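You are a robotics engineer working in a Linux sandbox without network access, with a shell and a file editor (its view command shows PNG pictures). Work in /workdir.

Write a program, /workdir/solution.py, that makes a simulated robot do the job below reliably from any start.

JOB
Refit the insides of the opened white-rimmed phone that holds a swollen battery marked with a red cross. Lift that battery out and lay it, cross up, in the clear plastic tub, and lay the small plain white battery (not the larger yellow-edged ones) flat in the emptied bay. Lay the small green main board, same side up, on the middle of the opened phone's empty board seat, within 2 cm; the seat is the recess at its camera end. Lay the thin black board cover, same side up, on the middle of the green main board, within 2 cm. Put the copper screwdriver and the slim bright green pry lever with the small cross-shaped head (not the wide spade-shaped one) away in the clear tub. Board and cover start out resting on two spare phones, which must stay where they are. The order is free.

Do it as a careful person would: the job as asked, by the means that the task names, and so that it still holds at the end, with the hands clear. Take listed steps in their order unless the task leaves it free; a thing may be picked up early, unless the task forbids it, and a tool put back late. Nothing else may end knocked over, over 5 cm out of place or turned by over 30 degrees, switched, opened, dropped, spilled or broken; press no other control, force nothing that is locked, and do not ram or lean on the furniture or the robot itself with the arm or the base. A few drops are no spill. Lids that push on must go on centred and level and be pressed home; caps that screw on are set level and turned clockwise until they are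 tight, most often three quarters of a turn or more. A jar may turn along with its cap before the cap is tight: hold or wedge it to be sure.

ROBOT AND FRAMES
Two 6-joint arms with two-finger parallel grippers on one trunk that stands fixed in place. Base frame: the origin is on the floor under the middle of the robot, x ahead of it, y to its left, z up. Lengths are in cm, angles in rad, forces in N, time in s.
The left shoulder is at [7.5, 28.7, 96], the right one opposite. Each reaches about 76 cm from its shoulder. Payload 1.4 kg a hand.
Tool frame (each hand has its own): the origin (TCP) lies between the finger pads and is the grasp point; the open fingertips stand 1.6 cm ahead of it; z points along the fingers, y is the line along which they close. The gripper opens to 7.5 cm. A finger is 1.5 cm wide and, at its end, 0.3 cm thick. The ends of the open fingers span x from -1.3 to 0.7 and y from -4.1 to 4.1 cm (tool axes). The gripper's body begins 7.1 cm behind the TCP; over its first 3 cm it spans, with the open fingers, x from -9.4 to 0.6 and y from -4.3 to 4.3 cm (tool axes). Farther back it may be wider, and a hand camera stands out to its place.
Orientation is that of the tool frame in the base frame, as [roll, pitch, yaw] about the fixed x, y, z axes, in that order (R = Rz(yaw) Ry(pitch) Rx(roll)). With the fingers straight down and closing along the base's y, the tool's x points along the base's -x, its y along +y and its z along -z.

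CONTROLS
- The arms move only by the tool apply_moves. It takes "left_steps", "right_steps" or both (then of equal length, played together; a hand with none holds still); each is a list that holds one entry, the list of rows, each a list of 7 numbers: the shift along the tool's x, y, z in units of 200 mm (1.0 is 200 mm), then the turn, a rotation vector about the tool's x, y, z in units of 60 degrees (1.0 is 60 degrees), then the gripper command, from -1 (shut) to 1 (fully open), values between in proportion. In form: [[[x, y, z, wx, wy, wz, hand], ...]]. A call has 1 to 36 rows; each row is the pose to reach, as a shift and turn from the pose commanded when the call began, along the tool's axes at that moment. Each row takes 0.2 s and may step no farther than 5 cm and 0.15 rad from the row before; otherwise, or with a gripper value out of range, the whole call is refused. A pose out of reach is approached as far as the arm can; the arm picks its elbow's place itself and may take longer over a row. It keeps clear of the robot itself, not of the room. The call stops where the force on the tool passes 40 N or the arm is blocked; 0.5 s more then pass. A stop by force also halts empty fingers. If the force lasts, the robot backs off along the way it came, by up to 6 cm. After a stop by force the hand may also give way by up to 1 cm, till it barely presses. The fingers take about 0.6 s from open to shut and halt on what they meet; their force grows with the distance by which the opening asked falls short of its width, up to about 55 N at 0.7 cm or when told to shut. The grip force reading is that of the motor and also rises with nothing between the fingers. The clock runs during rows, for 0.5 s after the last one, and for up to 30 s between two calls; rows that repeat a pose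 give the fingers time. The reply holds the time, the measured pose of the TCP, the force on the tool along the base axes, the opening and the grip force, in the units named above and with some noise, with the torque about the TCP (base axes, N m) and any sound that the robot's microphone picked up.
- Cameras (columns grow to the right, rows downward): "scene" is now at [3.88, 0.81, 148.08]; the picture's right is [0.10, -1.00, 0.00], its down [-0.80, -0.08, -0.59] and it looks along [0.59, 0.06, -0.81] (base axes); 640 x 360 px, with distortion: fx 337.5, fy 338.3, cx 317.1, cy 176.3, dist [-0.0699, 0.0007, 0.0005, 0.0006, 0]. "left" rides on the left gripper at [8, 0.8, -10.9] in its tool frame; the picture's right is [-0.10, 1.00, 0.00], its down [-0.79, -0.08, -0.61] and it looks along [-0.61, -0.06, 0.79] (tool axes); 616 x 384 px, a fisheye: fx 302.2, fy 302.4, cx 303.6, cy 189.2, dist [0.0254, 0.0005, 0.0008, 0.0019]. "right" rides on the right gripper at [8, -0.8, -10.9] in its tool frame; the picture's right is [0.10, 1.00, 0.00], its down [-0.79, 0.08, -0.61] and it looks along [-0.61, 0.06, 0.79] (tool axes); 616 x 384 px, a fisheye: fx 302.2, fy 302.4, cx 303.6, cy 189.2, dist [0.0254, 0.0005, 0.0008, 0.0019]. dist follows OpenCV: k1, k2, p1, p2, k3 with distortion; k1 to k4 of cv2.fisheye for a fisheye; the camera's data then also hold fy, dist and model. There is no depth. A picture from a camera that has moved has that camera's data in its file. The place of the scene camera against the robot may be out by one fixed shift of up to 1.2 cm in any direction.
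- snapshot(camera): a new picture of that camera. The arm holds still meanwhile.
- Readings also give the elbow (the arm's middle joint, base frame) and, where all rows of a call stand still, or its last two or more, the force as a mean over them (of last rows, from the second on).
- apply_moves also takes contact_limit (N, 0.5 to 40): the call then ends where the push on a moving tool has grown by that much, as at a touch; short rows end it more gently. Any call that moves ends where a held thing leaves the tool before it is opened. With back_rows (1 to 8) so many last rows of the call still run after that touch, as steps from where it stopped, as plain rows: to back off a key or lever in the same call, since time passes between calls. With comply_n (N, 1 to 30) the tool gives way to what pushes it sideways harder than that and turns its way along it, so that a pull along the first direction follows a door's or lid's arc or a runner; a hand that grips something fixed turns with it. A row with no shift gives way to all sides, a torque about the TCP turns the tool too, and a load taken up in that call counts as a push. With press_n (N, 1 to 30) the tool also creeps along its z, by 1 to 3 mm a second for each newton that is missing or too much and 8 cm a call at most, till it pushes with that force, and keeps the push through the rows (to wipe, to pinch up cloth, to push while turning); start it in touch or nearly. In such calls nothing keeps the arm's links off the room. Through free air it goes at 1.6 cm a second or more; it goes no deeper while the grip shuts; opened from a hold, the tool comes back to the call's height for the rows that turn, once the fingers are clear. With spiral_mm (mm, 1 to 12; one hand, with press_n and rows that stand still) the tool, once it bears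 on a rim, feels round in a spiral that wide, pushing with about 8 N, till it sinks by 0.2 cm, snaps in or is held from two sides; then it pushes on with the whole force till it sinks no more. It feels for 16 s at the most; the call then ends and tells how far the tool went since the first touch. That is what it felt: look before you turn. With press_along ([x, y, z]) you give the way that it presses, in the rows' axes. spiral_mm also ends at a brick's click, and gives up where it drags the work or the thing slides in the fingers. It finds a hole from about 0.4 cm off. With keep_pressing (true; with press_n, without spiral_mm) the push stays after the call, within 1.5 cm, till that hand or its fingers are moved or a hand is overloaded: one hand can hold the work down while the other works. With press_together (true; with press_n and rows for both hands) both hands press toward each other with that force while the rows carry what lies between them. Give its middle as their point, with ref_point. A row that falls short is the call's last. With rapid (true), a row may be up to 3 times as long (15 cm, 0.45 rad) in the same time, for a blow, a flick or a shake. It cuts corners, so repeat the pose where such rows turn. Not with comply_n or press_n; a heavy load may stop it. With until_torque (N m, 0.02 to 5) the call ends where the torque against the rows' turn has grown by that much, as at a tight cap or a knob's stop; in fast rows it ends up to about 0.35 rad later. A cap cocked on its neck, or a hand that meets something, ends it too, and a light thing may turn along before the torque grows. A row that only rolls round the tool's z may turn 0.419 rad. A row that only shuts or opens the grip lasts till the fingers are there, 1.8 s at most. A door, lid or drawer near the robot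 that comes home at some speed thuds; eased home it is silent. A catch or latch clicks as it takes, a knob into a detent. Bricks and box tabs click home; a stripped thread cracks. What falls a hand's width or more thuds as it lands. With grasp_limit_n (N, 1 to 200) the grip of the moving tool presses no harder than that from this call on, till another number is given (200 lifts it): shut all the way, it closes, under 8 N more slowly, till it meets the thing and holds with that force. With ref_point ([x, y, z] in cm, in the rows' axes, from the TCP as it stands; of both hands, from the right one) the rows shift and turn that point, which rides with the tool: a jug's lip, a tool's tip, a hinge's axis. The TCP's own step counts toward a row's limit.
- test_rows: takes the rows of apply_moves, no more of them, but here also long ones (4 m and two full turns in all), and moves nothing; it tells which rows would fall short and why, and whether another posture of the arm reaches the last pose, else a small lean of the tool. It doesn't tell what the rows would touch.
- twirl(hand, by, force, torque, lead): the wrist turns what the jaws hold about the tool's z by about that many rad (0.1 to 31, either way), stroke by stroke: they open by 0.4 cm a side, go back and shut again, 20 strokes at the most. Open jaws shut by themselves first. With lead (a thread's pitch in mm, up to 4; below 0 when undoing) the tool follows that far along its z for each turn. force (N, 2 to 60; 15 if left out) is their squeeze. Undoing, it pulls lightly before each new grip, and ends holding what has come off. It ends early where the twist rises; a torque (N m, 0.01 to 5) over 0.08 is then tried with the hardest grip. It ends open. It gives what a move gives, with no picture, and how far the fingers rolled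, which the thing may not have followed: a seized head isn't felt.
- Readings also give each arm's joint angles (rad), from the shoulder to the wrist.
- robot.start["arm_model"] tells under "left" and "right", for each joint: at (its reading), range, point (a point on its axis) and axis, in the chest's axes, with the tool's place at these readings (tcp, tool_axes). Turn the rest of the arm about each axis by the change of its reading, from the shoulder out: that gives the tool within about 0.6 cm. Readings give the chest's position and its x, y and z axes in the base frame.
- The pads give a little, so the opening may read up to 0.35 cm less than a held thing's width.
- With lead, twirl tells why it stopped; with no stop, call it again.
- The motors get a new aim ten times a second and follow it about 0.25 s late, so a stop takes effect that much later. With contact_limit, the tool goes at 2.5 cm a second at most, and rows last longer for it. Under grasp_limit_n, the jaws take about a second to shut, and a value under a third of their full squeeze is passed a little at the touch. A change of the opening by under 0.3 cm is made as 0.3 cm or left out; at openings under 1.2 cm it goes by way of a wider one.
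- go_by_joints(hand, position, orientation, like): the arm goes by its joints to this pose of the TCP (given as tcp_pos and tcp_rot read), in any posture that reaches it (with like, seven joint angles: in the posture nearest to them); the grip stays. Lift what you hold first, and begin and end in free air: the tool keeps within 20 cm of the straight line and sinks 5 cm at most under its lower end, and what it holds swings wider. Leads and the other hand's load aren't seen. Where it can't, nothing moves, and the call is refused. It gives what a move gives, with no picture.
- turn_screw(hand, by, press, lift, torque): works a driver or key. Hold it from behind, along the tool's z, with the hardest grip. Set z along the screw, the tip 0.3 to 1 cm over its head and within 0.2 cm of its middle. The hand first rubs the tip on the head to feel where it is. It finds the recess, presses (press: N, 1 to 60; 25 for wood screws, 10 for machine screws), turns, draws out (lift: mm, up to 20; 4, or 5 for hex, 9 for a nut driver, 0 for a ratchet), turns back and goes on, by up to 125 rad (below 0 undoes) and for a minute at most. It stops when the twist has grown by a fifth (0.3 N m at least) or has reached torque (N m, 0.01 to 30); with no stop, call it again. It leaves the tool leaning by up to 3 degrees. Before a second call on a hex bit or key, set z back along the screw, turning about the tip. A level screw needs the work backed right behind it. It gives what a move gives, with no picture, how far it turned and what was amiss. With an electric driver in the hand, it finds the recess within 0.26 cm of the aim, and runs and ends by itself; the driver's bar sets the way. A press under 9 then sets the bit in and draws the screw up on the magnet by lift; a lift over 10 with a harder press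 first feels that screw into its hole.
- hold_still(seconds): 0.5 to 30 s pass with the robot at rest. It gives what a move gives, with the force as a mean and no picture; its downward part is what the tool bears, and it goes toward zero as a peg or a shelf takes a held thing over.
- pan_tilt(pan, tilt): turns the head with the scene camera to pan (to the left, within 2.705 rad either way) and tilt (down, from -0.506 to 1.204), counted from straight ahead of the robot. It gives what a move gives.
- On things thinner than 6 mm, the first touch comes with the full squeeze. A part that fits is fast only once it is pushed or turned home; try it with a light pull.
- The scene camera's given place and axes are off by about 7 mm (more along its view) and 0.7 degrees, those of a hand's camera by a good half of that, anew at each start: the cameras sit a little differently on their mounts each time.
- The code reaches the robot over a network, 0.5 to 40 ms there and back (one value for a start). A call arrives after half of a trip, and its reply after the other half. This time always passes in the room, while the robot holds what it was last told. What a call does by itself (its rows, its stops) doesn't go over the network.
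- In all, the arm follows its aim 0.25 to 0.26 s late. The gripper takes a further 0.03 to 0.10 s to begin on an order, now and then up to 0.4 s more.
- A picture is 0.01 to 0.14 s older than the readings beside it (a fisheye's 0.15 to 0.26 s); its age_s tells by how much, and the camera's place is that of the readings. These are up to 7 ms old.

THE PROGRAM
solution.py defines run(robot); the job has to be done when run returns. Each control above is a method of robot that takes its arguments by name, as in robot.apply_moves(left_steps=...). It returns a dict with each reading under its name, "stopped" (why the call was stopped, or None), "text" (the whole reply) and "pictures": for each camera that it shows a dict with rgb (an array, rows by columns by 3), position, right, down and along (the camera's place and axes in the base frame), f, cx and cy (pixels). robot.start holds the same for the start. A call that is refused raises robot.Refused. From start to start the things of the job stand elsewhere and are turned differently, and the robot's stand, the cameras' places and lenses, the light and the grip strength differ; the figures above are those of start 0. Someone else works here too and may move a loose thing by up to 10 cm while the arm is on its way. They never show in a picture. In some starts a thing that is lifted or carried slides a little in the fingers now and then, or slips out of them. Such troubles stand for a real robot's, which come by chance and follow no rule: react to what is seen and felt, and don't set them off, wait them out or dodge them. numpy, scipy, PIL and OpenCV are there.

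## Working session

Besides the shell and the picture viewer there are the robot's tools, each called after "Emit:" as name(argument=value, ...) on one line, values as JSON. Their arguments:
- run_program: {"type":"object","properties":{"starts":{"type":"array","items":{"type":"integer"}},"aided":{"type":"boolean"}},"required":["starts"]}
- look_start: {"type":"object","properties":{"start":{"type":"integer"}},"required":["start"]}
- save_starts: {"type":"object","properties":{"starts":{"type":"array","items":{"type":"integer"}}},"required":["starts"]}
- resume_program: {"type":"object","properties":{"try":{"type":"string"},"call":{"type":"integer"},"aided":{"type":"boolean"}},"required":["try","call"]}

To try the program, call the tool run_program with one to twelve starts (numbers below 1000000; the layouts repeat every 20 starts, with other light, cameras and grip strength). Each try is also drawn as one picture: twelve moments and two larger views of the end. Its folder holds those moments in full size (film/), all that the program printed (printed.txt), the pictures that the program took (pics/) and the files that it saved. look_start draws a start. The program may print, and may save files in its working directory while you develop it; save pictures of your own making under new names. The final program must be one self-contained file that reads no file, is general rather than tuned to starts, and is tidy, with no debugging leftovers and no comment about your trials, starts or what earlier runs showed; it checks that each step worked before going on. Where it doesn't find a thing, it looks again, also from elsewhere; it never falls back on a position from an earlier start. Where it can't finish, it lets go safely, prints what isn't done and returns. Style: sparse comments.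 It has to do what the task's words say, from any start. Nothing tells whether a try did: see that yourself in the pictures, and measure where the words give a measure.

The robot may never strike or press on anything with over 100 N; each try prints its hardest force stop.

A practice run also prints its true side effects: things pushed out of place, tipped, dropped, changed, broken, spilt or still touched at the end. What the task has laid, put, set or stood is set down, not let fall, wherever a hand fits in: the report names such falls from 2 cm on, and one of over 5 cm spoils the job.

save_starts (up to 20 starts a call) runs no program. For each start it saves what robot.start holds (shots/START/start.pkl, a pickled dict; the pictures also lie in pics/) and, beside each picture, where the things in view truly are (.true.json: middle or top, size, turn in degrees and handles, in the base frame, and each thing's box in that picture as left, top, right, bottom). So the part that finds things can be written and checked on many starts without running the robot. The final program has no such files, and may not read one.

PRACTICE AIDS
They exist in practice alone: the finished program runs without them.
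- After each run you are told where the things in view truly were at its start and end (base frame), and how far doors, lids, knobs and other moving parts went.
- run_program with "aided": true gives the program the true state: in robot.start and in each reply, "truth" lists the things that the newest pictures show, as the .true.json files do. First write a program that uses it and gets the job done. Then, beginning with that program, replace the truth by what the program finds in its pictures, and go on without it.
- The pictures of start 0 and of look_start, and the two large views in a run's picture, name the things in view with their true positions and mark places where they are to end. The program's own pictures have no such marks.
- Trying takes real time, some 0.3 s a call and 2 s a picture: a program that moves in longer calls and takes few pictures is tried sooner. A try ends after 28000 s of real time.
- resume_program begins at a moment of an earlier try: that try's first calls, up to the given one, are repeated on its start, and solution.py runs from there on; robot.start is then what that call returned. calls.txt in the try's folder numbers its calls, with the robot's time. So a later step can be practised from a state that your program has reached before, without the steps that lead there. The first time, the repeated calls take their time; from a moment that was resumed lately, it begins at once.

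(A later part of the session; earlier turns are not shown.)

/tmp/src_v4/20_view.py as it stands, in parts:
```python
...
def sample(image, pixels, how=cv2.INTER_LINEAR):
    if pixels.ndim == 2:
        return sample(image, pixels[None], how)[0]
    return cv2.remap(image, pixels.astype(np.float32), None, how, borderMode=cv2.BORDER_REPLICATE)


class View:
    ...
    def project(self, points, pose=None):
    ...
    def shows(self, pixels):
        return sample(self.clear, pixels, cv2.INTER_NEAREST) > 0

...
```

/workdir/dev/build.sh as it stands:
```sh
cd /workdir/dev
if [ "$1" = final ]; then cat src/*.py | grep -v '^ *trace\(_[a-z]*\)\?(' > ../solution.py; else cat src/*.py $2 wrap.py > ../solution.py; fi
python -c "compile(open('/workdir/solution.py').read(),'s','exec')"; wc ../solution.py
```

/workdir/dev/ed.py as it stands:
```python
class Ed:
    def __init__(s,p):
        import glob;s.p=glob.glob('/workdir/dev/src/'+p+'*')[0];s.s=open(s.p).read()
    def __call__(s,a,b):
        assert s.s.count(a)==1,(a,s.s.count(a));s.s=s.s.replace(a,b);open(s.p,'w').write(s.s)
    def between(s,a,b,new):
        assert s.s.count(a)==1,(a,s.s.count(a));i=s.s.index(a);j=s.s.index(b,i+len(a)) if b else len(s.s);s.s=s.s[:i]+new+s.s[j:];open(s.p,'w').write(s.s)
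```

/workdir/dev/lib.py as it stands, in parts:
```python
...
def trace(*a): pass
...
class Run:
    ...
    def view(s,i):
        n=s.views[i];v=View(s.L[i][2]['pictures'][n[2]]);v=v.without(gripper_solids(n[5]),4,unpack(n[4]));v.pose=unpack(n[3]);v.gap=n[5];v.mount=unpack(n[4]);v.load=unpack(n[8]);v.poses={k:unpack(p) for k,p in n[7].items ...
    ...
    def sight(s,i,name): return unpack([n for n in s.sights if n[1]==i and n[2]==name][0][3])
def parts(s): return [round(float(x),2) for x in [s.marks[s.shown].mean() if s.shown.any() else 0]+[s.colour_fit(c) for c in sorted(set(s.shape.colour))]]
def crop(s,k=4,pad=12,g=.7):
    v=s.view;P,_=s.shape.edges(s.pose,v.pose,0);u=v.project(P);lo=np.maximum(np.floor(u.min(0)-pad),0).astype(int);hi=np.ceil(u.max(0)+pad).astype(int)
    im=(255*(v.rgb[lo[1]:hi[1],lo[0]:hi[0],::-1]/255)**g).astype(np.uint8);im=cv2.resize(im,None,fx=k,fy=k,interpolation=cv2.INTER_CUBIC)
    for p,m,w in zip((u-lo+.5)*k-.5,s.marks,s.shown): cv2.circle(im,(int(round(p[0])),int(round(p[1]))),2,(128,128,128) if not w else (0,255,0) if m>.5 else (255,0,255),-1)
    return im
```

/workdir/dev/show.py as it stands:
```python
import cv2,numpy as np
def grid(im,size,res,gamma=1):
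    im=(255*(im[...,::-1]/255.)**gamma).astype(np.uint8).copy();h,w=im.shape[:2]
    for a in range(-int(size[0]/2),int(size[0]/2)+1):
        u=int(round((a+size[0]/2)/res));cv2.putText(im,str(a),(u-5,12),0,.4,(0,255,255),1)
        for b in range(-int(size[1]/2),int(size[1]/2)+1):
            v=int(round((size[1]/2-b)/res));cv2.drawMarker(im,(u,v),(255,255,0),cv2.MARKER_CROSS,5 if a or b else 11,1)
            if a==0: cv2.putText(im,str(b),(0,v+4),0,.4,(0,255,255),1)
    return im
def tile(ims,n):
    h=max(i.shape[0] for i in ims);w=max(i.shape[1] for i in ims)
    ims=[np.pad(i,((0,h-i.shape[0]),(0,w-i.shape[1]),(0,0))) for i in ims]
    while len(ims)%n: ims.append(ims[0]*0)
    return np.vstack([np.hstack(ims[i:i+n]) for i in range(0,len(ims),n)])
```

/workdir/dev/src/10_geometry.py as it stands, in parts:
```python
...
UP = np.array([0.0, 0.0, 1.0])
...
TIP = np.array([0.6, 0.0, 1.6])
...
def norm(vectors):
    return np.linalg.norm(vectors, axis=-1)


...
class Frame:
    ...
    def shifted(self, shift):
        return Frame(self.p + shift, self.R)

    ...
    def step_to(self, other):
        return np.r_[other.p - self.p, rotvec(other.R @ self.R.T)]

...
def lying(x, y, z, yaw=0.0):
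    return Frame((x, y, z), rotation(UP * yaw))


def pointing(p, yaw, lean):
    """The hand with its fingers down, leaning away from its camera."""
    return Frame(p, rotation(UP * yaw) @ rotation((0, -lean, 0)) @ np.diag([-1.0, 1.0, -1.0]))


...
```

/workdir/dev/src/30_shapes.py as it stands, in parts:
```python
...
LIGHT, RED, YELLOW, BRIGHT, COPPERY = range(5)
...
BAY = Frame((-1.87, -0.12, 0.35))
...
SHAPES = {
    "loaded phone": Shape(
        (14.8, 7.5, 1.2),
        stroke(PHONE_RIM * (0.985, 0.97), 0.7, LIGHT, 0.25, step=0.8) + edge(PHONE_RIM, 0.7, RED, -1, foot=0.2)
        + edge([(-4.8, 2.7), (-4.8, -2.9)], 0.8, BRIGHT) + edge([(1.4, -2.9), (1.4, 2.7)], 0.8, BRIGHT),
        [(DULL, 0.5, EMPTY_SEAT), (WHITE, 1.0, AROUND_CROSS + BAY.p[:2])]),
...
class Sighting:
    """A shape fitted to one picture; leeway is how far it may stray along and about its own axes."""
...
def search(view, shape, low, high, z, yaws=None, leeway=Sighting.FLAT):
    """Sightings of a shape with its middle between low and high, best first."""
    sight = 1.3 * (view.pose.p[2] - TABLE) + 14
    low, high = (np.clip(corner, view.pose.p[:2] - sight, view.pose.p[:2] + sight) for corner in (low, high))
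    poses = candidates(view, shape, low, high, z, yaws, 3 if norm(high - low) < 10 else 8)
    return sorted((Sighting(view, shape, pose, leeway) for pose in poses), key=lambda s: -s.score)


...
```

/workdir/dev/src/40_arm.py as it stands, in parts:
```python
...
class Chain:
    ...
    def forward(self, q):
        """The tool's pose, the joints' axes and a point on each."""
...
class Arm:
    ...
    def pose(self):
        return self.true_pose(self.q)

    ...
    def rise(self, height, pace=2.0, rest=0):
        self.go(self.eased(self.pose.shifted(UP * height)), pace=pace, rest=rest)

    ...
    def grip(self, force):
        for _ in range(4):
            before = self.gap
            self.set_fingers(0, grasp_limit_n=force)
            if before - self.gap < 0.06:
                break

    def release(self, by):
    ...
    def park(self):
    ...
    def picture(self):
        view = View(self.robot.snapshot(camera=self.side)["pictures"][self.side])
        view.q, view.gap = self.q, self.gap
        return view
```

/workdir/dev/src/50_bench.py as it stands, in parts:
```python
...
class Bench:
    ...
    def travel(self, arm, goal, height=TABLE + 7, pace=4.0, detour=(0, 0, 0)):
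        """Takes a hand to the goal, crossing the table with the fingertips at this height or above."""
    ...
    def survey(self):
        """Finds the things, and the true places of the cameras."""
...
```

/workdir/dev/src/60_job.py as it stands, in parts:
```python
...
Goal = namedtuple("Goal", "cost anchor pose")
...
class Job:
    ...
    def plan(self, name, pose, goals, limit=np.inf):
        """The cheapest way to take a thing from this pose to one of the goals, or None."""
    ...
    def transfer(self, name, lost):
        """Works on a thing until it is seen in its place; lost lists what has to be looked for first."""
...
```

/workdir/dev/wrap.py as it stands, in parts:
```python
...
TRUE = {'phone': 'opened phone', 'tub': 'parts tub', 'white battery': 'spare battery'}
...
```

```bash
cd /workdir/dev; python - <<'E'
import glob,re,collections,numpy as np
D=collections.defaultdict(list)
for f in sorted(glob.glob('/workdir/runs/01[0-5]_*/out.txt')):
    k=None
    for l in open(f):
        m=re.search(r'plan (.*?) (left|right) .* width (\S+)',l)
        if m:k=(m[1],m[3])
        m=re.search(r'(gripped|lifted) (\S+)',l)
        if m:D[k+(m[1],)].append(float(m[2]))
for k,v in sorted(D.items()):
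    v=np.sort(v);print(k,len(v),v[:4],np.median(v),v[-8:])
E
cat exp2.py | head -50; sed -n '/===== white/,/===== main/p' ../runs/015_start58/out.txt | grep -v ' view \|flat/slid\|lower\|hover' | cut -c1-170 | head -40
```

```text
('board cover', '6.9', 'gripped') 32 [6.84 6.84 6.84 6.84] 6.88 [6.9  6.9  6.9  6.9  6.9  6.9  6.9  6.91]
('board cover', '6.9', 'lifted') 32 [6.84 6.84 6.84 6.84] 6.88 [6.9  6.9  6.9  6.9  6.9  6.9  6.91 6.91]
('main board', '5.0', 'gripped') 18 [4.92 4.92 4.93 4.93] 4.94 [4.94 4.94 4.94 4.94 4.95 4.95 4.96 4.96]
('main board', '5.0', 'lifted') 18 [4.92 4.92 4.93 4.93] 4.94 [4.94 4.94 4.94 4.94 4.95 4.95 4.96 4.96]
('main board', '5.4', 'gripped') 15 [5.32 5.32 5.33 5.33] 5.34 [5.34 5.35 5.35 5.35 5.35 5.35 5.36 5.37]
('main board', '5.4', 'lifted') 15 [5.32 5.32 5.33 5.33] 5.34 [5.34 5.35 5.35 5.35 5.35 5.35 5.36 5.37]
('pry lever', '0.7', 'gripped') 34 [0.58 0.58 0.59 0.59] 0.59 [0.61 0.61 0.61 0.61 0.61 0.61 0.62 0.62]
('pry lever', '0.7', 'lifted') 34 [0.58 0.58 0.59 0.59] 0.6 [0.61 0.61 0.61 0.61 0.61 0.61 0.61 0.62]
('screwdriver', '0.75', 'gripped') 48 [0. 0. 0. 0.] 0.65 [0.68 0.68 0.69 0.69 0.69 0.7  0.71 0.71]
('screwdriver', '0.75', 'lifted') 30 [0.64 0.64 0.64 0.65] 0.66 [0.68 0.68 0.68 0.68 0.69 0.69 0.69 0.7 ]
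('swollen battery', '5.8', 'gripped') 38 [5.69 5.7  5.7  5.7 ] 5.72 [5.73 5.73 5.74 5.74 5.74 5.74 5.74 5.75]
('swollen battery', '5.8', 'lifted') 38 [5.69 5.7  5.7  5.7 ] 5.72 [5.73 5.73 5.74 5.74 5.74 5.74 5.74 5.75]
('white battery', '5.8', 'gripped') 72 [0.   5.71 5.71 5.71] 5.75 [6.15 6.16 6.17 6.17 6.17 6.17 6.2  6.33]
('white battery', '5.8', 'lifted') 68 [5.69 5.71 5.71 5.71] 5.74 [6.15 6.16 6.16 6.17 6.17 6.19 6.2  6.33]

def _exp(self):
    b = self.bench; b.scene(); arm = b.arms[1]; rng = np.random.default_rng(1); D = []
    arm.go(pointing((44, -2, 86), 0, 0)); q0 = arm.command.copy()
    def rec(tag, c): D.append((tag, c.copy(), arm.q.copy()))
    for rows in (1, 3, 8):
        for i in range(40):
            c0 = arm.command; c = q0 + (c0 - q0) * .6 + rng.normal(size=6) * Arm.SLACK * 1.6
            arm.send([c0 + (c - c0) * (k + 1) / rows for k in range(rows)]); rec('ramp%d' % rows, c)
    for amp, n, rep in ((2.0, 10, 1), (3.0, 20, 1), (2.0, 10, 2)):
        for i in range(25):
            c = q0 + rng.normal(size=6) * Arm.SLACK * 1.0
            arm.send([c + amp * Arm.SLACK * np.array([1, 1, -1, 1, 1, 1]) * (-1) ** k * (1 - .75 * k / n) for k in range(n) for _ in range(rep)] + [c]); rec('dither%g-%d-%d' % (amp, n, rep), c)
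    for j in range(4):
        c = arm.command.copy()
        for d in [1] * 14 + [-1] * 20 + [1] * 14:
            c[j] += d * Arm.SLACK[j] / 4; arm.send([c.copy()]); rec('stair%d' % j, c)
    pickle.dump(D, open('fr.pkl', 'wb'))
Job.run = _exp
[113] ===== white battery
[113]   plan white battery right 4.06 lean 6.0 width 5.8 None [42.78 -0.18 76.  ] -2.36
[115]     see white battery near score 0.87 seen 1.0 [ 37.06 -17.31  76.01] yaw -172.21 tilt 0.0 true [35.0, -17.1, 76.2] [76.0, 76.4]
[117]     see white battery near score 0.94 seen 1.0 [ 37.04 -17.3   76.  ] yaw -172.38 tilt 0.0 true [35.0, -17.1, 76.2] [76.0, 76.4]
[120]     see white battery near score 0.9 seen 0.99 [ 37.04 -17.31  75.99] yaw -172.36 tilt 0.0 true [35.0, -17.1, 76.2] [76.0, 76.4]
[120]    touch [-0.06 -0.   -0.06 -0.13 -0.34 -0.11] tip [ 37.01 -17.31  76.05]
[122]    gripped 5.75
[124]    lifted 5.73 0.06
[125]     see white battery held score 0.72 seen 0.72 [ 36.55 -17.46  77.25] yaw -172.27 tilt 0.83 true [34.5, -17.3, 77.4] [77.2, 77.7]
[127]     see white battery held score 0.76 seen 0.72 [42.57 -0.48 78.51] yaw -135.72 tilt 0.58 true [40.5, -0.4, 78.6] [78.4, 78.9]
[129]     see white battery held score 0.74 seen 0.72 [42.76 -0.17 77.36] yaw -134.99 tilt 0.34 true [40.7, -0.1, 77.5] [77.2, 77.7]
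[132]     see white battery held score 0.82 seen 0.72 [42.7  -0.15 76.15] yaw -135.03 tilt 0.15 true [40.7, -0.1, 76.2] [76.0, 76.5]
[132]    touch [ 0.03 -0.09 -0.15  0.13  0.08 -0.16] tip [42.72 -0.13 76.15]
[137]     see white battery near score 0.87 seen 1.0 [42.73 -0.12 76.1 ] yaw -135.04 tilt 0.0 true [40.7, -0.1, 76.2] [76.0, 76.4]
[137]   plan white battery left 0.6 lean -0.0 width 5.8 phone [-1.87 -0.12  0.35] 0.0
[141]     see white battery near score 0.78 seen 1.0 [42.7  -0.08 76.05] yaw -135.13 tilt 0.0 true [40.7, -0.1, 76.2] [76.0, 76.4]
[150]     see white battery near score 0.78 seen 1.0 [42.71 -0.11 76.06] yaw -135.19 tilt 0.0 true [40.7, -0.1, 76.2] [76.0, 76.4]
[152]     see white battery near score 0.82 seen 1.0 [42.74 -0.06 76.08] yaw -134.93 tilt 0.0 true [40.7, -0.1, 76.2] [76.0, 76.4]
[155]     see white battery near score 0.85 seen 0.97 [42.73 -0.06 76.07] yaw -135.03 tilt 0.0 true [40.7, -0.1, 76.2] [76.0, 76.4]
[155]    touch [ 0.11  0.01  0.    0.    0.09 -0.25] tip [43.23  0.45 76.07]
[157]    gripped 5.75
[159]    lifted 5.75 0.0
[160]     see white battery held score 0.6 seen 0.71 [42.44  0.72 76.4 ] yaw -134.05 tilt 1.67 true [40.4, 0.8, 76.5] [76.2, 76.8]
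[161] !! apply_moves stopped in row 28 (left hand): the held thing left the tool; the comma {}
[161] TROUBLE white battery the left arm stopped short: stopped in row 28 (left hand): the held thing left the tool; the commanded pose is now the measured one
[167]     see white battery near score 0.0 seen 1.0 [45.82  9.69 77.81] yaw 0.07 tilt 0.0 true [44.5, 9.9, 76.7] [76.3, 77.1]
[167]     see white battery wide score 0.26 seen 1.0 [52.34 11.18 76.75] yaw 90.35 tilt 0.0 true [44.5, 9.9, 76.7] [76.3, 77.1]
[172]     see white battery near score 0.05 seen 1.0 [46.16  9.37 76.55] yaw 0.05 tilt 0.0 true [44.5, 9.9, 76.7] [76.3, 77.1]
[172]     see white battery wide score 0.54 seen 0.68 [52.34 11.19 76.75] yaw 90.35 tilt 0.0 true [44.5, 9.9, 76.7] [76.3, 77.1]
[174]     see white battery near score 0.0 seen 1.0 [53.81 -3.79 77.59] yaw -0.58 tilt 0.0 true [44.5, 9.9, 76.7] [76.3, 77.1]
[174]     see white battery wide score 0.32 seen 1.0 [56.14 -8.81 77.41] yaw 2.17 tilt 0.0 true [44.5, 9.9, 76.7] [76.3, 77.1]
[176]     see white battery near score 0.92 seen 1.0 [46.06  9.86 77.13] yaw -1.89 tilt 7.17 true [44.5, 9.9, 76.7] [76.3, 77.1]
[176]     see phone near score 0.74 seen 0.91 [48.18 10.19 76.  ] yaw 0.06 tilt 0.0 true [46.3, 10.4, 76.4] [76.0, 76.7]
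[176]     see white battery near score 0.92 seen 1.0 [46.06  9.86 77.13] yaw -1.9 tilt 7.17 true [44.5, 9.9, 76.7] [76.3, 77.1]
[176]    off 0.9 [-0.25 -0.21  0.78] -1.97 7.15 [-0.2  -0.05 -0.03 -0.05] [-0.77 -0.26 -0.69 -0.37]
[178]     see phone near score 0.69 seen 0.88 [48.15 10.16 76.  ] yaw 0.08 tilt 0.0 true [46.3, 10.4, 76.4] [76.0, 76.7]
[178]     see white battery near score 0.71 seen 0.93 [46.14  9.8  76.61] yaw -0.61 tilt 0.0 true [44.5, 9.9, 76.7] [76.3, 77.1]
[178]    off 0.82 [-0.23 -0.24  0.53] -1.6 5.1 [-0.16 -0.06  0.03 -0.05] [-0.72 -0.26 -0.68 -0.36]
[178]   plan white battery left 2.47 lean -0.0 width 5.8 phone [-1.87 -0.12  0.35] 0.0
[180]     see white battery near score 0.57 seen 1.0 [46.19  9.7  76.6 ] yaw -0.01 tilt 0.0 true [44.5, 9.9, 76.7] [76.3, 77.1]
```

```bash
cd /workdir/dev; python - <<'E'
from lib import *
R=Run('015_start58');ims=[]
for i in (167,172,176,178):
    v=R.view(i);s=Sighting(v,SHAPES['white battery'],R.sight(176,'white battery').shifted(-.5*UP),Sighting.LOOSE);s=Sighting(v,s.shape,s.pose,Sighting.LOOSE)
    print(i,s.score,parts(s),s.pose.p,np.degrees(s.pose.tilt));ims.append(crop(s,3,25))
h=max(i.shape[0] for i in ims);cv2.imwrite('/tmp/a.png',np.hstack([np.pad(i,((0,h-i.shape[0]),(0,0),(0,0))) for i in ims]))
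E
```

```text
167 0.12933846005890273 [0.42, 1.0, 1.0] [46.17  9.72 76.57] 1.0627086694707182
172 0.07406353646578417 [0.52, 1.0, 1.0] [46.14  9.73 76.56] 3.36600837324016
176 0.9157923018831231 [0.92, 1.0, 1.0] [46.06  9.86 77.13] 7.172873676129868
178 0.8081318192414698 [0.82, 1.0, 1.0] [46.05  9.8  76.89] 5.156385845200188
```

View /tmp/a.png

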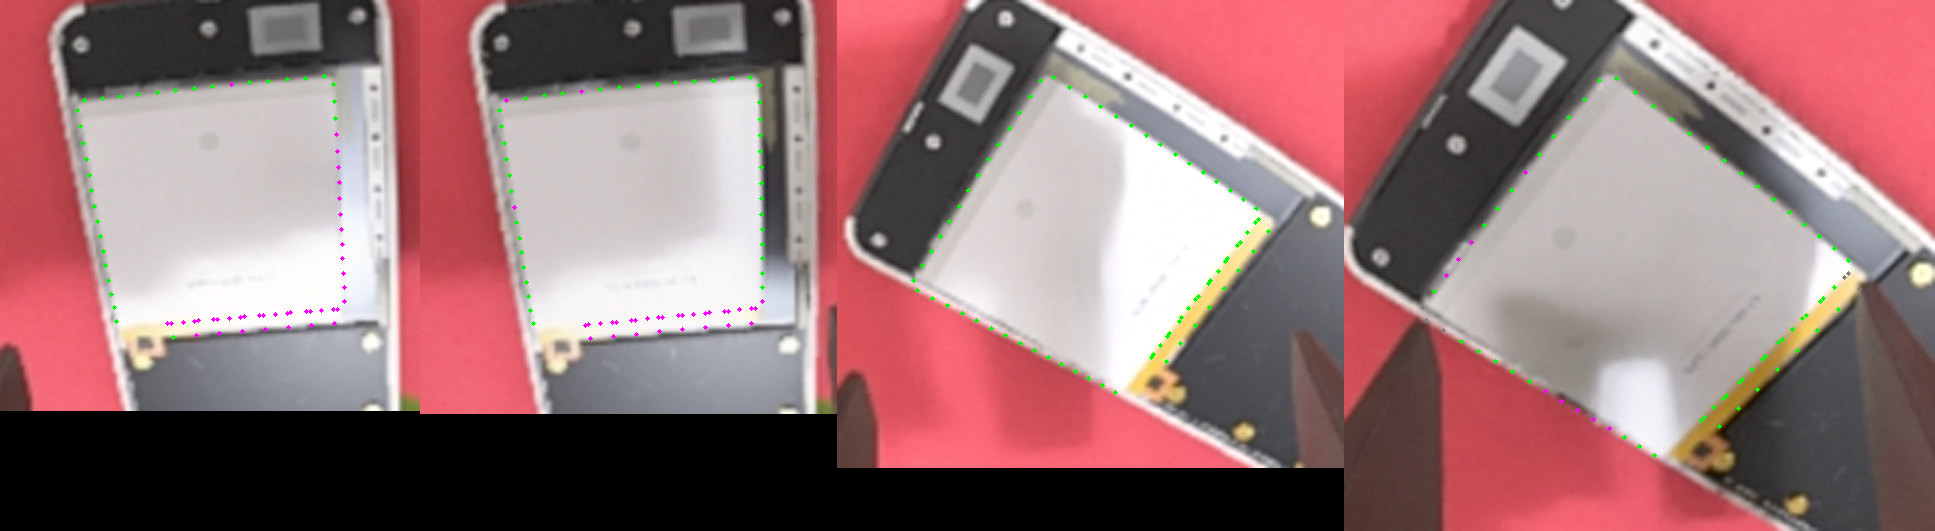

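```bash
cd /workdir/dev; cp -r src /tmp/src_v5; PYTHONPATH=. python - <<'E'
from ed import Ed
e=Ed('30')
e('''        return points, across, offset, strength, self.view.shows(pixels)
''','''        glare = (self.shape.channel == YELLOW) & (sample(self.view.rgb, pixels - 1.5 * across).min(-1) > 215)
        return points, across, offset, strength, self.view.shows(pixels) & ~(glare & self.view.fisheye)
''')
e=Ed('40')
e('''    ELBOW, STRAIGHT = 2, 0.3
''','''    ELBOW, WRIST, STRAIGHT = 2, 3, 0.3
''')
e('''        return min((q - self.low).min(), (self.high - q).min(), 0.3 * (q[self.ELBOW] - self.STRAIGHT))
''','''        # The straighter the elbow, the sooner the wrist stops bending.
        wrist = self.high[self.WRIST] - q[self.WRIST] - 0.11 / q[self.ELBOW]
        return min((q - self.low).min(), (self.high - q).min(), 0.3 * (q[self.ELBOW] - self.STRAIGHT), wrist)
''')
e('''    def send(self, commands, **options):
        for first in range(0, len(commands), 36):
''','''    def spaced(self, commands):
        """The commands, with more between those that lie too far apart for one row."""
        for a, b in zip([self.command] + commands, commands):
            step = self.chain.forward(a)[0].step_to(self.chain.forward(b)[0])
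            yield from np.linspace(a, b, int(max(norm(step[:3]) / 4.8, norm(step[3:]) / 0.145)) + 2)[1:]

    def send(self, commands, **options):
        commands = list(self.spaced(commands))
        for first in range(0, len(commands), 36):
''')
e=Ed('50')
e('''            self.travel(arm, pointing(middle + offset, yaw, 0))
            yield arm, arm.picture()
''','''            with suppress(Failed):
                self.travel(arm, pointing(middle + offset, yaw, 0))
            yield arm, arm.picture()
''')
e('''            if other is not arm:
                other.park()
''','''            if other is not arm or arm.adrift:
                other.park()
''')
E
python - <<'E'
from lib import *
R=Run('015_start58');ims=[]
for i in (167,172,176,178):
    v=R.view(i);s=Sighting(v,SHAPES['white battery'],R.sight(176,'white battery').shifted(-.5*UP),Sighting.LOOSE);s=Sighting(v,s.shape,s.pose,Sighting.LOOSE)
    print(i,s.score,s.seen,parts(s),s.pose.p,np.degrees(s.pose.tilt), sample(v.rgb,v.project(s.pose([(2.98,y,.4) for y in (-1,0,1,2)]))).round().tolist())
E
cat ev.py | head -40
```

```text
167 0.4610927305442027 0.8194444444444444 [0.47, 1.0, 1.0] [46.17  9.72 76.57] 1.0389506711534569 [[255.0, 247.0, 218.0], [255.0, 253.0, 248.0], [255.0, 253.0, 251.0], [252.0, 251.0, 249.0]]
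172 0.5835276705749292 0.7916666666666666 [0.6, 1.0, 1.0] [46.14  9.73 76.56] 3.0274858711414856 [[247.0, 244.0, 240.0], [250.0, 246.0, 244.0], [250.0, 247.0, 245.0], [249.0, 246.0, 241.0]]
176 0.9157923018831231 1.0 [0.92, 1.0, 1.0] [46.06  9.86 77.13] 7.172873676129868 [[251.0, 197.0, 76.0], [254.0, 203.0, 82.0], [254.0, 211.0, 102.0], [255.0, 222.0, 130.0]]
178 0.8081318192414698 0.9166666666666666 [0.82, 1.0, 1.0] [46.05  9.8  76.89] 5.156385845200188 [[141.0, 94.0, 17.0], [140.0, 94.0, 18.0], [214.0, 156.0, 49.0], [252.0, 199.0, 97.0]]
"""ev.py RUNPREFIX every name...: true and false scores in logged hand views."""
from lib import *
from multiprocessing import Pool
def work(d):
    r=Run(d.split('/')[-1]);out=[];idx=sorted(r.views)
    first=[i for i in idx if i>19][0];T0=layout(int(d.split('start')[1]));off=r.view(first).poses['phone'].p-true_pose(T0,'phone').p;off[2]=0
    held={n[1]:n[2] for n in r.sights if n[5]=='held'}
    for i in [i for i in idx if i<260][::EVERY]:
        v=r.view(i);T=r.truth(i)
        if 'opened phone' in T and norm(np.array(T['opened phone']['centre'])-T0['opened phone']['centre'])>3:break
        for name in WHAT:
            sh=SHAPES[name];k=NAMES[name][0];true=None
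            if k in T and 'yaw' in T[k]:
                p=true_pose(T,name).shifted(off);p.p[2]=np.mean(T[k]['foot_top_z'])-sh.size[2]/2 if name in GRIPS else 76
                lee=Sighting.LEVEL if name in PLATES else Sighting.FLAT
                if norm(p.p-v.pose.p)<32:
                    s=search(v,sh,p.p[:2]-1.2,p.p[:2]+1.2,p.p[2],None,lee)[0];true=(s.score,s.seen,parts(s),s.pose.p,s.pose.R)
            elif k in T:continue
            else:p=Frame((0,0,0))
            c=(v.pose@v.mount.inverse()).p[:2]
            f=[s for s in search(v,sh,c-14,c+14,76+.5*(name in GRIPS),None,Sighting.LEVEL if name in PLATES else Sighting.FLAT) if norm((s.pose.p-p.p)[:2])>3.5]
            out.append((name,r.name,i,held.get(i)==name,true,f and (f[0].score,f[0].seen,parts(f[0]),f[0].pose.p,f[0].pose.R)))
    return out
EVERY=int(sys.argv[2]);WHAT=sys.argv[3:]
with Pool(2) as P:R=sum(P.map(work,sorted(glob.glob('/workdir/runs/'+sys.argv[1]+'*')),1),[])
pickle.dump(R,open('/tmp/ev.pkl','wb'))
for name in WHAT:
    t=sorted([x for x in R if x[0]==name and x[4] and not x[3] and x[4][1]>.85],key=lambda x:x[4][0]);f=sorted([x for x in R if x[0]==name and x[5]],key=lambda x:-x[5][0]);h=[x[4][0] for x in R if x[0]==name and x[4] and x[3]]
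    print(name,len(t),'true',np.percentile([x[4][0] for x in t],(0,5,20,50,90)),'false',np.percentile([x[5][0] for x in f],(50,90,98,100)),'held',np.percentile(h or [0],(0,20,50)))
    print('    low',*[f'{x[1][9:]}:{x[2]} {x[4][2]}' for x in t[:4]]);print('    high',*[f'{x[1][9:]}:{x[2]} {x[5][3]}' for x in f[:4]])
```

```bash
cd /workdir/dev; PYTHONPATH=. python - <<'E'
from ed import Ed
e=Ed('60')
e('''        return -0.4 < self.arm.gap - self.width < 0.2
''','''        return -0.4 < self.arm.gap - self.width < 0.08
''')
e('''        arm.grip(grip.force)
        trace("   gripped", arm.gap)
        if not plan.held:
''','''        arm.grip(grip.force)
        trace("   gripped", arm.gap)
        for _ in range(3):
            # Too wide a gap means that a finger has met the rim of a phone.
            if arm.gap > plan.width and not plan.held:
                arm.release(0.4)
                arm.rise(0.2, pace=0.2, rest=2)
                arm.grip(grip.force)
                trace("   gripped again", arm.gap, arm.pose(TIP))
        if not plan.held:
''')
E
cat > exp5.py <<'E'


def _exp(self):
    b = self.bench; b.survey(); self.transfer('swollen battery', [])
    rng = np.random.default_rng(int(abs(self.robot.start['left_tcp_pos'][0]) * 100))
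    def true(n):
        for _, _, r in SPY.log[::-1]:
            t = r.get('truth') or []
            for x in (t if isinstance(t, list) else t['things']):
                if x['name'] == TRUE.get(n, n) and 'centre' in x: return np.r_[x['centre'], x.get('yaw', 0)]
    name = 'white battery'
    self.transfer(name, [])
    for k in range(5):
        off = (rng.normal() * 0.7, rng.choice((-1, 1)) * rng.uniform(0.5, 1.8), rng.normal() * 0.1)
        self.goals = lambda n: [Goal(0, 'phone', BAY @ lying(off[0], off[1], 0.55, off[2]))]
        self.in_place = lambda *a: True
        self.finished.pop(name, None); trace('===== mis', k, off)
        self.transfer(name, [])
        del self.goals, self.in_place
        self.finished.pop(name, None); self.misses.clear(); n0 = len(SPY.log); a = true(name) - true('phone'); p = true('phone'); trace('===== fix', k)
        self.transfer(name, [name])
        print('FIX', k, n0, len(SPY.log) - n0, a, '->', true(name) - true('phone'), 'phone', true('phone') - p, name in self.finished)
Job.run = _exp
E
sh build.sh dev exp5.py
```

```text
 1632  9607 78579 ../solution.py
```

Emit:
run_program(starts=[43,48,40,52], aided=true)

```text
start 43: the program ran to its end; ended at 718 s after 529 calls; force stops 0; side effects: none; picture: runs/017_start43/film.png
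truly, at the start (base frame, cm): screwdriver middle [45.6, -10.0, 76.5], turned -92.0 degrees; parts tub middle [58.0, -16.0, 78.0], turned -90.0 degrees; pry lever middle [43.0, -14.0, 76.2], turned 0.0 degrees; swollen battery middle [49.3, -0.1, 76.8], turned -90.0 degrees; parts tub top [58.0, -16.0, 76.4], turned -90.0 degrees; spare battery middle [44.4, -27.0, 76.2], turned 90.0 degrees; battery bay top [49.1, -0.1, 76.4], turned -90.0 degrees; main board middle [59.3, 15.8, 77.1], turned 165.0 degrees; board cover seat top [55.4, 0.0, 76.5], turned -90.0 degrees; board cover middle [46.0, 14.0, 77.1], turned -90.0 degrees; speaker module middle [44.7, 0.0, 76.6], turned -90.0 degrees; phone middle [46.0, 14.0, 76.5], turned 0.0 degrees; opened phone middle [51.0, 0.0, 76.4], turned -90.0 degrees; small phone frame middle [57.1, -16.2, 76.7], turned -2.0 degrees; small phone frame middle [58.6, -16.3, 77.4], turned 3.0 degrees; small phone middle [60.0, 13.0, 76.5], turned 0.0 degrees
truly, at the end (base frame, cm): screwdriver middle [45.6, -10.0, 76.5], turned -92.0 degrees; parts tub middle [58.0, -16.0, 78.0], turned -90.0 degrees; pry lever middle [43.0, -14.0, 76.2], turned 0.0 degrees; swollen battery middle [58.6, -16.0, 78.1], turned -91.0 degrees; parts tub top [58.0, -16.0, 76.4], turned -90.0 degrees; spare battery middle [51.1, 0.2, 76.6], turned -93.0 degrees; battery bay top [50.8, 0.2, 76.4], turned -93.0 degrees; main board middle [59.3, 15.8, 77.1], turned 165.0 degrees; board cover seat top [57.1, -0.1, 76.5], turned -93.0 degrees; board cover middle [46.0, 14.0, 77.1], turned -90.0 degrees; swivel cap middle [39.7, -10.0, 77.0], turned to 0.0 degrees (shut 0.0, open 360.0); phone middle [46.0, 14.0, 76.5], turned 0.0 degrees
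truly, parts that move: tweezer leg turns from 0 (shut) to 3 (open) degrees: -0 at the start, -0 to -0 on the way, -0 at the end; swivel cap turns from 0 (shut) to 360 (open) degrees: 0 at the start, 0 to 0 on the way, 0 at the end
white battery: the white battery is not where it was
white battery: the white battery is not where it was
FIX 0 237 42 [-1.7  1.5  0.4 -3. ] -> [-1.6 -0.1  0.2  0. ] phone [-0.1  0.2  0.  -2. ] True
FIX 1 305 42 [-2.   1.2  0.5  3. ] -> [-1.6 -0.2  0.2  1. ] phone [0.1 0.2 0.  0. ] True
FIX 2 371 32 [0.1 1.1 0.5 5. ] -> [-1.7 -0.2  0.2  2. ] phone [0.3 0.1 0.  0. ] True
white battery: the left arm stopped short: stopped in row 8 (left hand): the held thing left the tool; the commanded pose is now the measured one
FIX 3 423 37 [-1.9  0.1  0.3 -2. ] -> [-1.6 -0.1  0.2  0. ] phone [ 0.  -0.1  0.  -1. ] True
FIX 4 498 30 [-2.7  0.7  0.5 -2. ] -> [-1.6  0.   0.2  0. ] phone [ 0.5 -0.6  0.  -2. ] True
Not done: screwdriver, pry lever, main board, board cover

start 48: the program ran to its end; ended at 511 s after 359 calls; force stops 0; side effects: none; picture: runs/017_start48/film.png
truly, at the start (base frame, cm): screwdriver middle [40.6, -10.0, 76.5], turned -92.0 degrees; parts tub middle [53.0, -16.0, 78.0], turned -90.0 degrees; pry lever middle [38.0, -14.0, 76.2], turned 0.0 degrees; swollen battery middle [44.3, -0.1, 76.8], turned -90.0 degrees; parts tub top [53.0, -16.0, 76.4], turned -90.0 degrees; spare battery middle [41.1, -26.8, 76.2], turned 68.0 degrees; battery bay top [44.1, -0.1, 76.4], turned -90.0 degrees; main board middle [54.4, 9.8, 77.1], turned 137.0 degrees; board cover seat top [50.4, 0.0, 76.5], turned -90.0 degrees; board cover middle [41.0, 14.0, 77.1], turned -90.0 degrees; speaker module middle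 [39.7, 0.0, 76.6], turned -90.0 degrees; phone middle [41.0, 14.0, 76.5], turned 0.0 degrees; swivel cap middle [34.7, -10.0, 77.0], turned to 0.0 degrees (shut 0.0, open 360.0); opened phone middle [46.0, 0.0, 76.4], turned -90.0 degrees; small phone frame middle [52.1, -16.2, 76.7], turned -2.0 degrees; small phone frame middle [53.6, -16.3, 77.4], turned 3.0 degrees
truly, at the end (base frame, cm): screwdriver middle [40.6, -10.0, 76.5], turned -92.0 degrees; parts tub middle [53.0, -16.0, 78.0], turned -90.0 degrees; pry lever middle [38.0, -14.0, 76.2], turned 0.0 degrees; swollen battery middle [52.8, -15.7, 78.1], turned -1.0 degrees; parts tub top [53.0, -16.0, 76.4], turned -90.0 degrees; spare battery middle [44.8, 0.4, 76.6], turned -91.0 degrees; battery bay top [44.3, 0.4, 76.4], turned -91.0 degrees; main board middle [54.4, 9.8, 77.1], turned 137.0 degrees; board cover seat top [50.6, 0.4, 76.5], turned -91.0 degrees; board cover middle [41.0, 14.0, 77.1], turned -90.0 degrees; phone middle [41.0, 14.0, 76.5], turned 0.0 degrees; swivel cap middle [34.7, -10.0, 77.0], turned to 0.0 degrees (shut 0.0, open 360.0)
truly, parts that move: swivel cap turns from 0 (shut) to 360 (open) degrees: 0 at the start, 0 to 0 on the way, 0 at the end
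FIX 0 137 32 [-0.4  1.4  0.5 -4. ] -> [-1.7 -0.1  0.2  0. ] phone [0.  0.2 0.  1. ] True
white battery: the white battery is not where it was
FIX 1 174 4 [-1.7 -0.1  0.2  0. ] -> [-1.7 -0.1  0.2  0. ] phone [0. 0. 0. 0.] True
FIX 2 202 35 [-1.4 -0.9  0.5 -3. ] -> [-1.6  0.   0.2 -1. ] phone [ 0.   0.1  0.  -1. ] True
FIX 3 261 37 [-1.1 -0.7  0.5 -3. ] -> [-1.6  0.   0.2 -1. ] phone [ 0.1  0.2  0.  -1. ] True
FIX 4 322 36 [-2.4  0.5  0.5 -3. ] -> [-1.4 -0.1  0.2  0. ] phone [ 0.  -0.2  0.   0. ] True
Not done: screwdriver, pry lever, main board, board cover

start 40: the program ran to its end; ended at 959 s after 695 calls; force stops 0; side effects: none; picture: runs/017_start40/film.png
truly, at the start (base frame, cm): screwdriver middle [50.6, -10.0, 76.5], turned -92.0 degrees; parts tub middle [63.7, -17.9, 78.0], turned 90.0 degrees; pry lever middle [48.0, -14.0, 76.2], turned 0.0 degrees; swollen battery middle [54.3, -0.1, 76.8], turned -90.0 degrees; parts tub top [63.7, -17.9, 76.4], turned 90.0 degrees; spare battery middle [52.4, -31.5, 76.2], turned 4.0 degrees; battery bay top [54.1, -0.1, 76.4], turned -90.0 degrees; main board middle [65.7, 10.5, 77.1], turned -153.0 degrees; board cover seat top [60.4, 0.0, 76.5], turned -90.0 degrees; board cover middle [51.0, 14.0, 77.1], turned -90.0 degrees; speaker module middle [49.7, 0.0, 76.6], turned -90.0 degrees; phone middle [51.0, 14.0, 76.5], turned 0.0 degrees; opened phone middle [56.0, 0.0, 76.4], turned -90.0 degrees; small phone frame middle [63.1, -17.6, 77.4], turned -177.0 degrees; small phone frame middle [64.6, -17.7, 76.7], turned 178.0 degrees; small phone middle [65.0, 13.0, 76.5], turned 0.0 degrees
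truly, at the end (base frame, cm): screwdriver middle [50.6, -10.0, 76.5], turned -92.0 degrees; parts tub middle [63.7, -17.9, 78.0], turned 90.0 degrees; pry lever middle [48.0, -14.0, 76.2], turned 0.0 degrees; swollen battery middle [64.2, -17.9, 78.1], turned -90.0 degrees; parts tub top [63.7, -17.9, 76.4], turned 90.0 degrees; spare battery middle [59.5, 0.1, 76.6], turned -84.0 degrees; battery bay top [59.3, 0.2, 76.4], turned -86.0 degrees; main board middle [65.7, 10.5, 77.1], turned -153.0 degrees; board cover seat top [65.6, 0.8, 76.5], turned -86.0 degrees; board cover middle [51.0, 14.0, 77.1], turned -90.0 degrees
truly, parts that move: tweezer leg turns from 0 (shut) to 3 (open) degrees: -0 at the start, -0 to -0 on the way, -0 at the end; swivel cap turns from 0 (shut) to 360 (open) degrees: 0 at the start, 0 to 0 on the way, 0 at the end
FIX 0 121 86 [-2.3 -0.6  0.4  9. ] -> [-1.7  0.   0.2  0. ] phone [0.5 0.3 0.  1. ] True
FIX 1 256 64 [-1.5  0.8  0.5  9. ] -> [-1.6 -0.3  0.2  0. ] phone [0.3 0.  0.  2. ] True
FIX 2 353 58 [-1.  -1.   0.5  1. ] -> [-1.6 -0.1  0.2 -1. ] phone [0.9 0.6 0.  0. ] True
FIX 3 446 85 [-1.3  1.6  0.5  0. ] -> [-1.6 -0.3  0.2  0. ] phone [ 0.3  0.   0.  -1. ] True
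white battery: the fingers missed the white battery
FIX 4 585 109 [-1.3  0.4  0.5  2. ] -> [-1.7 -0.4  0.2  2. ] phone [ 1.9 -1.   0.   0. ] True
Not done: screwdriver, pry lever, main board, board cover

start 52: the program ran to its end; ended at 964 s after 597 calls; force stops 0; side effects: none; picture: runs/017_start52/film.png
truly, at the start (base frame, cm): screwdriver middle [30.6, -5.0, 76.5], turned -92.0 degrees; parts tub middle [43.0, -11.0, 78.0], turned -90.0 degrees; pry lever middle [28.0, -9.0, 76.2], turned 0.0 degrees; swollen battery middle [34.4, 4.9, 76.8], turned -90.0 degrees; parts tub top [43.0, -11.0, 76.4], turned -90.0 degrees; spare battery middle [38.8, -25.7, 76.2], turned 84.0 degrees; battery bay top [34.1, 4.9, 76.4], turned -90.0 degrees; main board middle [45.9, 15.6, 77.1], turned 165.0 degrees; board cover seat top [40.4, 5.0, 76.5], turned -90.0 degrees; board cover middle [31.0, 19.0, 77.1], turned -90.0 degrees; swivel cap middle [24.7, -5.0, 77.0], turned to 0.0 degrees (shut 0.0, open 360.0); small phone frame middle [42.1, -11.2, 76.7], turned -2.0 degrees; small phone frame middle [43.6, -11.3, 77.4], turned 3.0 degrees; speaker module middle [29.7, 5.0, 76.6], turned -90.0 degrees; phone middle [31.0, 19.0, 76.5], turned 0.0 degrees; opened phone middle [36.0, 5.0, 76.4], turned -90.0 degrees
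truly, at the end (base frame, cm): screwdriver middle [30.6, -5.0, 76.5], turned -92.0 degrees; parts tub middle [43.0, -11.0, 78.0], turned -90.0 degrees; pry lever middle [28.0, -9.0, 76.2], turned 0.0 degrees; swollen battery middle [42.6, -10.8, 78.1], turned -1.0 degrees; parts tub top [43.0, -11.0, 76.4], turned -90.0 degrees; spare battery middle [34.5, 5.6, 76.6], turned -90.0 degrees; battery bay top [34.1, 5.6, 76.4], turned -91.0 degrees; main board middle [45.9, 15.6, 77.1], turned 165.0 degrees; board cover seat top [40.4, 5.7, 76.5], turned -91.0 degrees; board cover middle [31.0, 19.0, 77.1], turned -90.0 degrees; phone middle [31.0, 19.0, 76.5], turned 0.0 degrees; screw dish middle [51.5, -37.5, 76.7], turned -90.0 degrees; small phone middle [45.0, 18.0, 76.5], turned 0.0 degrees; temperature dial middle [61.3, -47.8, 79.0], turned to 0.0 degrees (shut 0.0, open 120.0)
truly, parts that move: swivel cap turns from 0 (shut) to 360 (open) degrees: 0 at the start, 0 to 0 on the way, 0 at the end; temperature dial turns from 0 (shut) to 120 (open) degrees: 0 at the start, 0 to 0 on the way, 0 at the end; tweezer leg turns from 0 (shut) to 3 (open) degrees: -0 at the start, -0 to -0 on the way, -0 at the end; power key slides from 0 (shut) to 1 (open) mm: -0 at the start, -0 to -0 on the way, -0 at the end
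white battery: the right arm stopped short: stopped in row 3 (right hand): the held thing left the tool; the commanded pose is now the measured one
white battery: the white battery is not where it was
white battery: the white battery is not where it was
white battery: the white battery is not where it was
white battery: the white battery is not where it was
white battery: the white battery is not where it was
FIX 0 124 88 [-1.5 -0.5  0.4 -4. ] -> [-1.5 -0.5  0.4 -4. ] phone [0. 0. 0. 0.] False
white battery: the white battery is not where it was
white battery: the white battery is not where it was
white battery: the white battery is not where it was
white battery: the white battery is not where it was
white battery: the white battery is not where it was
white battery: the white battery is not where it was
FIX 1 230 107 [-1.5 -0.5  0.4 -4. ] -> [-1.5 -0.5  0.4 -4. ] phone [0. 0. 0. 0.] False
white battery: the white battery is not where it was
white battery: the white battery is not where it was
white battery: the white battery is not where it was
white battery: the white battery is not where it was
white battery: the white battery is not where it was
FIX 2 355 115 [-1.5 -0.5  0.4 -4. ] -> [-1.7  0.1  0.2 -1. ] phone [ 0.  0.  0. -1.] True
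FIX 3 494 30 [ -1.5   1.5   0.5 -11. ] -> [-1.5 -0.2  0.2  0. ] phone [ 0.   0.6  0.  -1. ] True
FIX 4 551 45 [0.  1.2 0.5 3. ] -> [-1.5 -0.1  0.2  1. ] phone [0.1 0.  0.  0. ] True
Not done: screwdriver, pry lever, main board, board cover
```

```bash
cd /workdir/dev; sed -n '/===== fix 0/,/===== mis 1/p' ../runs/017_start52/out.txt | grep -v ' view \|flat/slid\|lower\|hover' | cut -c1-170 | head -40; grep -B4 TROUBLE ../runs/017_start4[38]/out.txt | grep 'see\|TROUB' | cut -c18-200 | head -20; grep -h 'gripped' ../runs/017_*/out.txt | awk '$3>5.85||$3<5||$3=="again"' | head -30
```

```text
[123] ===== fix 0
[127]     see white battery near score 0.03 seen 1.0 [33.92  5.72 77.08] yaw 0.45 tilt 0.0 true [34.4, 4.8, 76.8] [76.3, 77.3]
[127]     see white battery wide score 0.06 seen 1.0 [34.11  4.54 76.54] yaw -2.99 tilt 0.0 true [34.4, 4.8, 76.8] [76.3, 77.3]
[132]     see white battery near score 0.04 seen 0.99 [43.02 -9.61 77.14] yaw -4.81 tilt 0.0 true [34.4, 4.8, 76.8] [76.3, 77.3]
[132]     see white battery wide score 0.04 seen 1.0 [43.04 -8.5  77.08] yaw -5.7 tilt 0.0 true [34.4, 4.8, 76.8] [76.3, 77.3]
[134]     see white battery near score 0.62 seen 0.88 [34.09  4.57 76.48] yaw -2.64 tilt 0.0 true [34.4, 4.8, 76.8] [76.3, 77.3]
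[134]     see white battery wide score 0.45 seen 1.0 [40.5   5.95 76.36] yaw 0.49 tilt 0.0 true [34.4, 4.8, 76.8] [76.3, 77.3]
[134]     see phone near score 0.83 seen 1.0 [35.88  5.02 76.  ] yaw 0.64 tilt 0.0 true [35.9, 5.3, 76.4] [76.0, 76.7]
[134]     see white battery near score 0.46 seen 0.88 [34.09  4.57 76.5 ] yaw -2.61 tilt 0.0 true [34.4, 4.8, 76.8] [76.3, 77.3]
[134]    off 0.68 [ 0.1  -0.31  0.16] -3.4 2.71 [-0.05  0.26  0.12  0.38] [-0.11 -0.12 -0.52 -0.45]
[138]     see phone near score 0.72 seen 0.9 [35.84  4.97 76.  ] yaw 0.64 tilt 0.0 true [35.9, 5.3, 76.4] [76.0, 76.7]
[138]     see white battery near score 0.74 seen 0.94 [34.02  4.59 76.79] yaw -3.02 tilt 0.0 true [34.4, 4.8, 76.8] [76.3, 77.3]
[138]    off 0.78 [-0.04 -0.17  0.71] -3.36 3.66 [-0.04  0.29  0.18  0.42] [-0.65 -0.18 -0.78 -0.48]
[138]   plan white battery left 2.11 lean -0.0 width 5.8 phone [-1.87 -0.12  0.35] 0.0
[140]     see white battery near score 0.37 seen 0.9 [34.04  4.52 76.69] yaw -2.08 tilt 0.0 true [34.4, 4.8, 76.8] [76.3, 77.3]
[140]     see white battery wide score 0.43 seen 0.94 [34.08  4.54 76.71] yaw -3.2 tilt 0.0 true [34.4, 4.8, 76.8] [76.3, 77.3]
[140] TROUBLE white battery the white battery is not where it was
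[143]     see white battery near score 0.03 seen 1.0 [33.98  5.73 76.99] yaw 0.38 tilt 0.0 true [34.4, 4.8, 76.8] [76.3, 77.3]
[143]     see white battery wide score 0.06 seen 1.0 [33.95  4.29 75.89] yaw -92.53 tilt 0.0 true [34.4, 4.8, 76.8] [76.3, 77.3]
[148]     see white battery near score 0.05 seen 1.0 [42.99 -9.64 77.18] yaw -4.83 tilt 0.0 true [34.4, 4.8, 76.8] [76.3, 77.3]
[148]     see white battery wide score 0.03 seen 1.0 [42.7  -8.48 77.84] yaw 82.32 tilt 0.0 true [34.4, 4.8, 76.8] [76.3, 77.3]
[150]     see white battery near score 0.62 seen 1.0 [34.1   4.57 76.54] yaw -2.6 tilt 0.0 true [34.4, 4.8, 76.8] [76.3, 77.3]
[150]     see white battery wide score 0.62 seen 1.0 [34.1   4.56 76.54] yaw -2.55 tilt 0.0 true [34.4, 4.8, 76.8] [76.3, 77.3]
[150]     see phone near score 0.82 seen 1.0 [35.89  5.03 76.  ] yaw 0.65 tilt 0.0 true [35.9, 5.3, 76.4] [76.0, 76.7]
[150]     see white battery near score 0.67 seen 1.0 [34.1   4.56 76.54] yaw -2.57 tilt 0.0 true [34.4, 4.8, 76.8] [76.3, 77.3]
[150]    off 0.72 [ 0.11 -0.32  0.17] -3.38 2.86 [-0.03  0.27  0.14  0.36] [-0.12 -0.13 -0.53 -0.47]
[154]     see phone near score 0.72 seen 0.91 [35.84  4.97 76.  ] yaw 0.69 tilt 0.0 true [35.9, 5.3, 76.4] [76.0, 76.7]
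[154]     see white battery near score 0.71 seen 0.97 [34.05  4.59 76.7 ] yaw -2.44 tilt 0.0 true [34.4, 4.8, 76.8] [76.3, 77.3]
[154]    off 0.81 [ 0.04 -0.27  0.46] -3.69 2.37 [-0.05  0.3   0.18  0.42] [-0.47 -0.16 -0.84 -0.56]
[154]   plan white battery left 2.21 lean -0.0 width 5.8 phone [-1.87 -0.12  0.35] 0.0
[156]     see white battery near score 0.18 seen 0.86 [34.08  4.53 76.53] yaw -2.56 tilt 0.0 true [34.4, 4.8, 76.8] [76.3, 77.3]
[156]     see white battery wide score 0.2 seen 0.86 [34.09  4.53 76.57] yaw -2.68 tilt 0.0 true [34.4, 4.8, 76.8] [76.3, 77.3]
[156] TROUBLE white battery the white battery is not where it was
[159]     see white battery near score 0.19 seen 0.93 [34.31  4.5  76.41] yaw -2.98 tilt 0.0 true [34.4, 4.8, 76.8] [76.3, 77.3]
[159]     see white battery wide score 0.11 seen 0.86 [34.11  4.52 76.44] yaw -2.79 tilt 0.0 true [34.4, 4.8, 76.8] [76.3, 77.3]
[164]     see white battery near score 0.05 seen 1.0 [42.89 -9.54 77.56] yaw -9.0 tilt 0.0 true [34.4, 4.8, 76.8] [76.3, 77.3]
[164]     see white battery wide score 0.03 seen 0.99 [43.18 -8.3  76.81] yaw -4.26 tilt 0.0 true [34.4, 4.8, 76.8] [76.3, 77.3]
[166]     see white battery near score 0.59 seen 0.86 [34.09  4.57 76.49] yaw -2.59 tilt 0.0 true [34.4, 4.8, 76.8] [76.3, 77.3]
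[166]     see white battery wide score 0.65 seen 0.86 [34.1   4.57 76.47] yaw -2.67 tilt 0.0 true [34.4, 4.8, 76.8] [76.3, 77.3]
[166]     see phone near score 0.84 seen 1.0 [35.88  5.02 76.  ] yaw 0.61 tilt 0.0 true [35.9, 5.3, 76.4] [76.0, 76.7]
43/out.txt-[158]     see white battery near score 0.24 seen 0.82 [51.71  0.52 76.44] yaw 1.28 tilt 0.0 true [49.8, -0.1, 76.7] [76.4, 77.1]
43/out.txt-[158]     see white battery wide score 0.24 seen 0.82 [51.7   0.52 76.45] yaw 1.22 tilt 0.0 true [49.8, -0.1, 76.7] [76.4, 77.1]
43/out.txt:[158] TROUBLE white battery the white battery is not where it was
43/out.txt-[165]     see white battery near score 0.33 seen 0.82 [51.68  0.51 76.48] yaw 1.11 tilt 0.0 true [49.8, -0.1, 76.7] [76.4, 77.1]
43/out.txt-[165]     see white battery wide score 0.33 seen 0.82 [51.68  0.51 76.48] yaw 1.12 tilt 0.0 true [49.8, -0.1, 76.7] [76.4, 77.1]
43/out.txt:[165] TROUBLE white battery the white battery is not where it was
43/out.txt-[415]     see white battery held score 0.82 seen 0.81 [52.26  1.37 77.09] yaw 0.71 tilt 8.56 true [50.3, 0.8, 77.4] [76.7, 78.1]
43/out.txt:[416] TROUBLE white battery the left arm stopped short: stopped in row 8 (left hand): the held thing left the tool; the commanded pose is now the measured one
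48/out.txt-[170]     see white battery near score 0.21 seen 0.94 [44.6   0.   76.87] yaw -0.18 tilt 0.0 true [44.3, 0.3, 76.6] [76.3, 76.8]
48/out.txt-[170]     see white battery wide score 0.54 seen 1.0 [51.53  0.8  76.1 ] yaw -0.47 tilt 0.0 true [44.3, 0.3, 76.6] [76.3, 76.8]
48/out.txt:[170] TROUBLE white battery the white battery is not where it was
[615]    gripped 5.94
[619]    gripped again 5.94 [59.05  2.78 76.49]
[623]    gripped again 5.92 [59.02  2.82 76.57]
[627]    gripped again 5.92 [59.03  2.81 76.95]
[671]    gripped 5.94
[675]    gripped again 5.71 [60.4   2.34 76.51]
```

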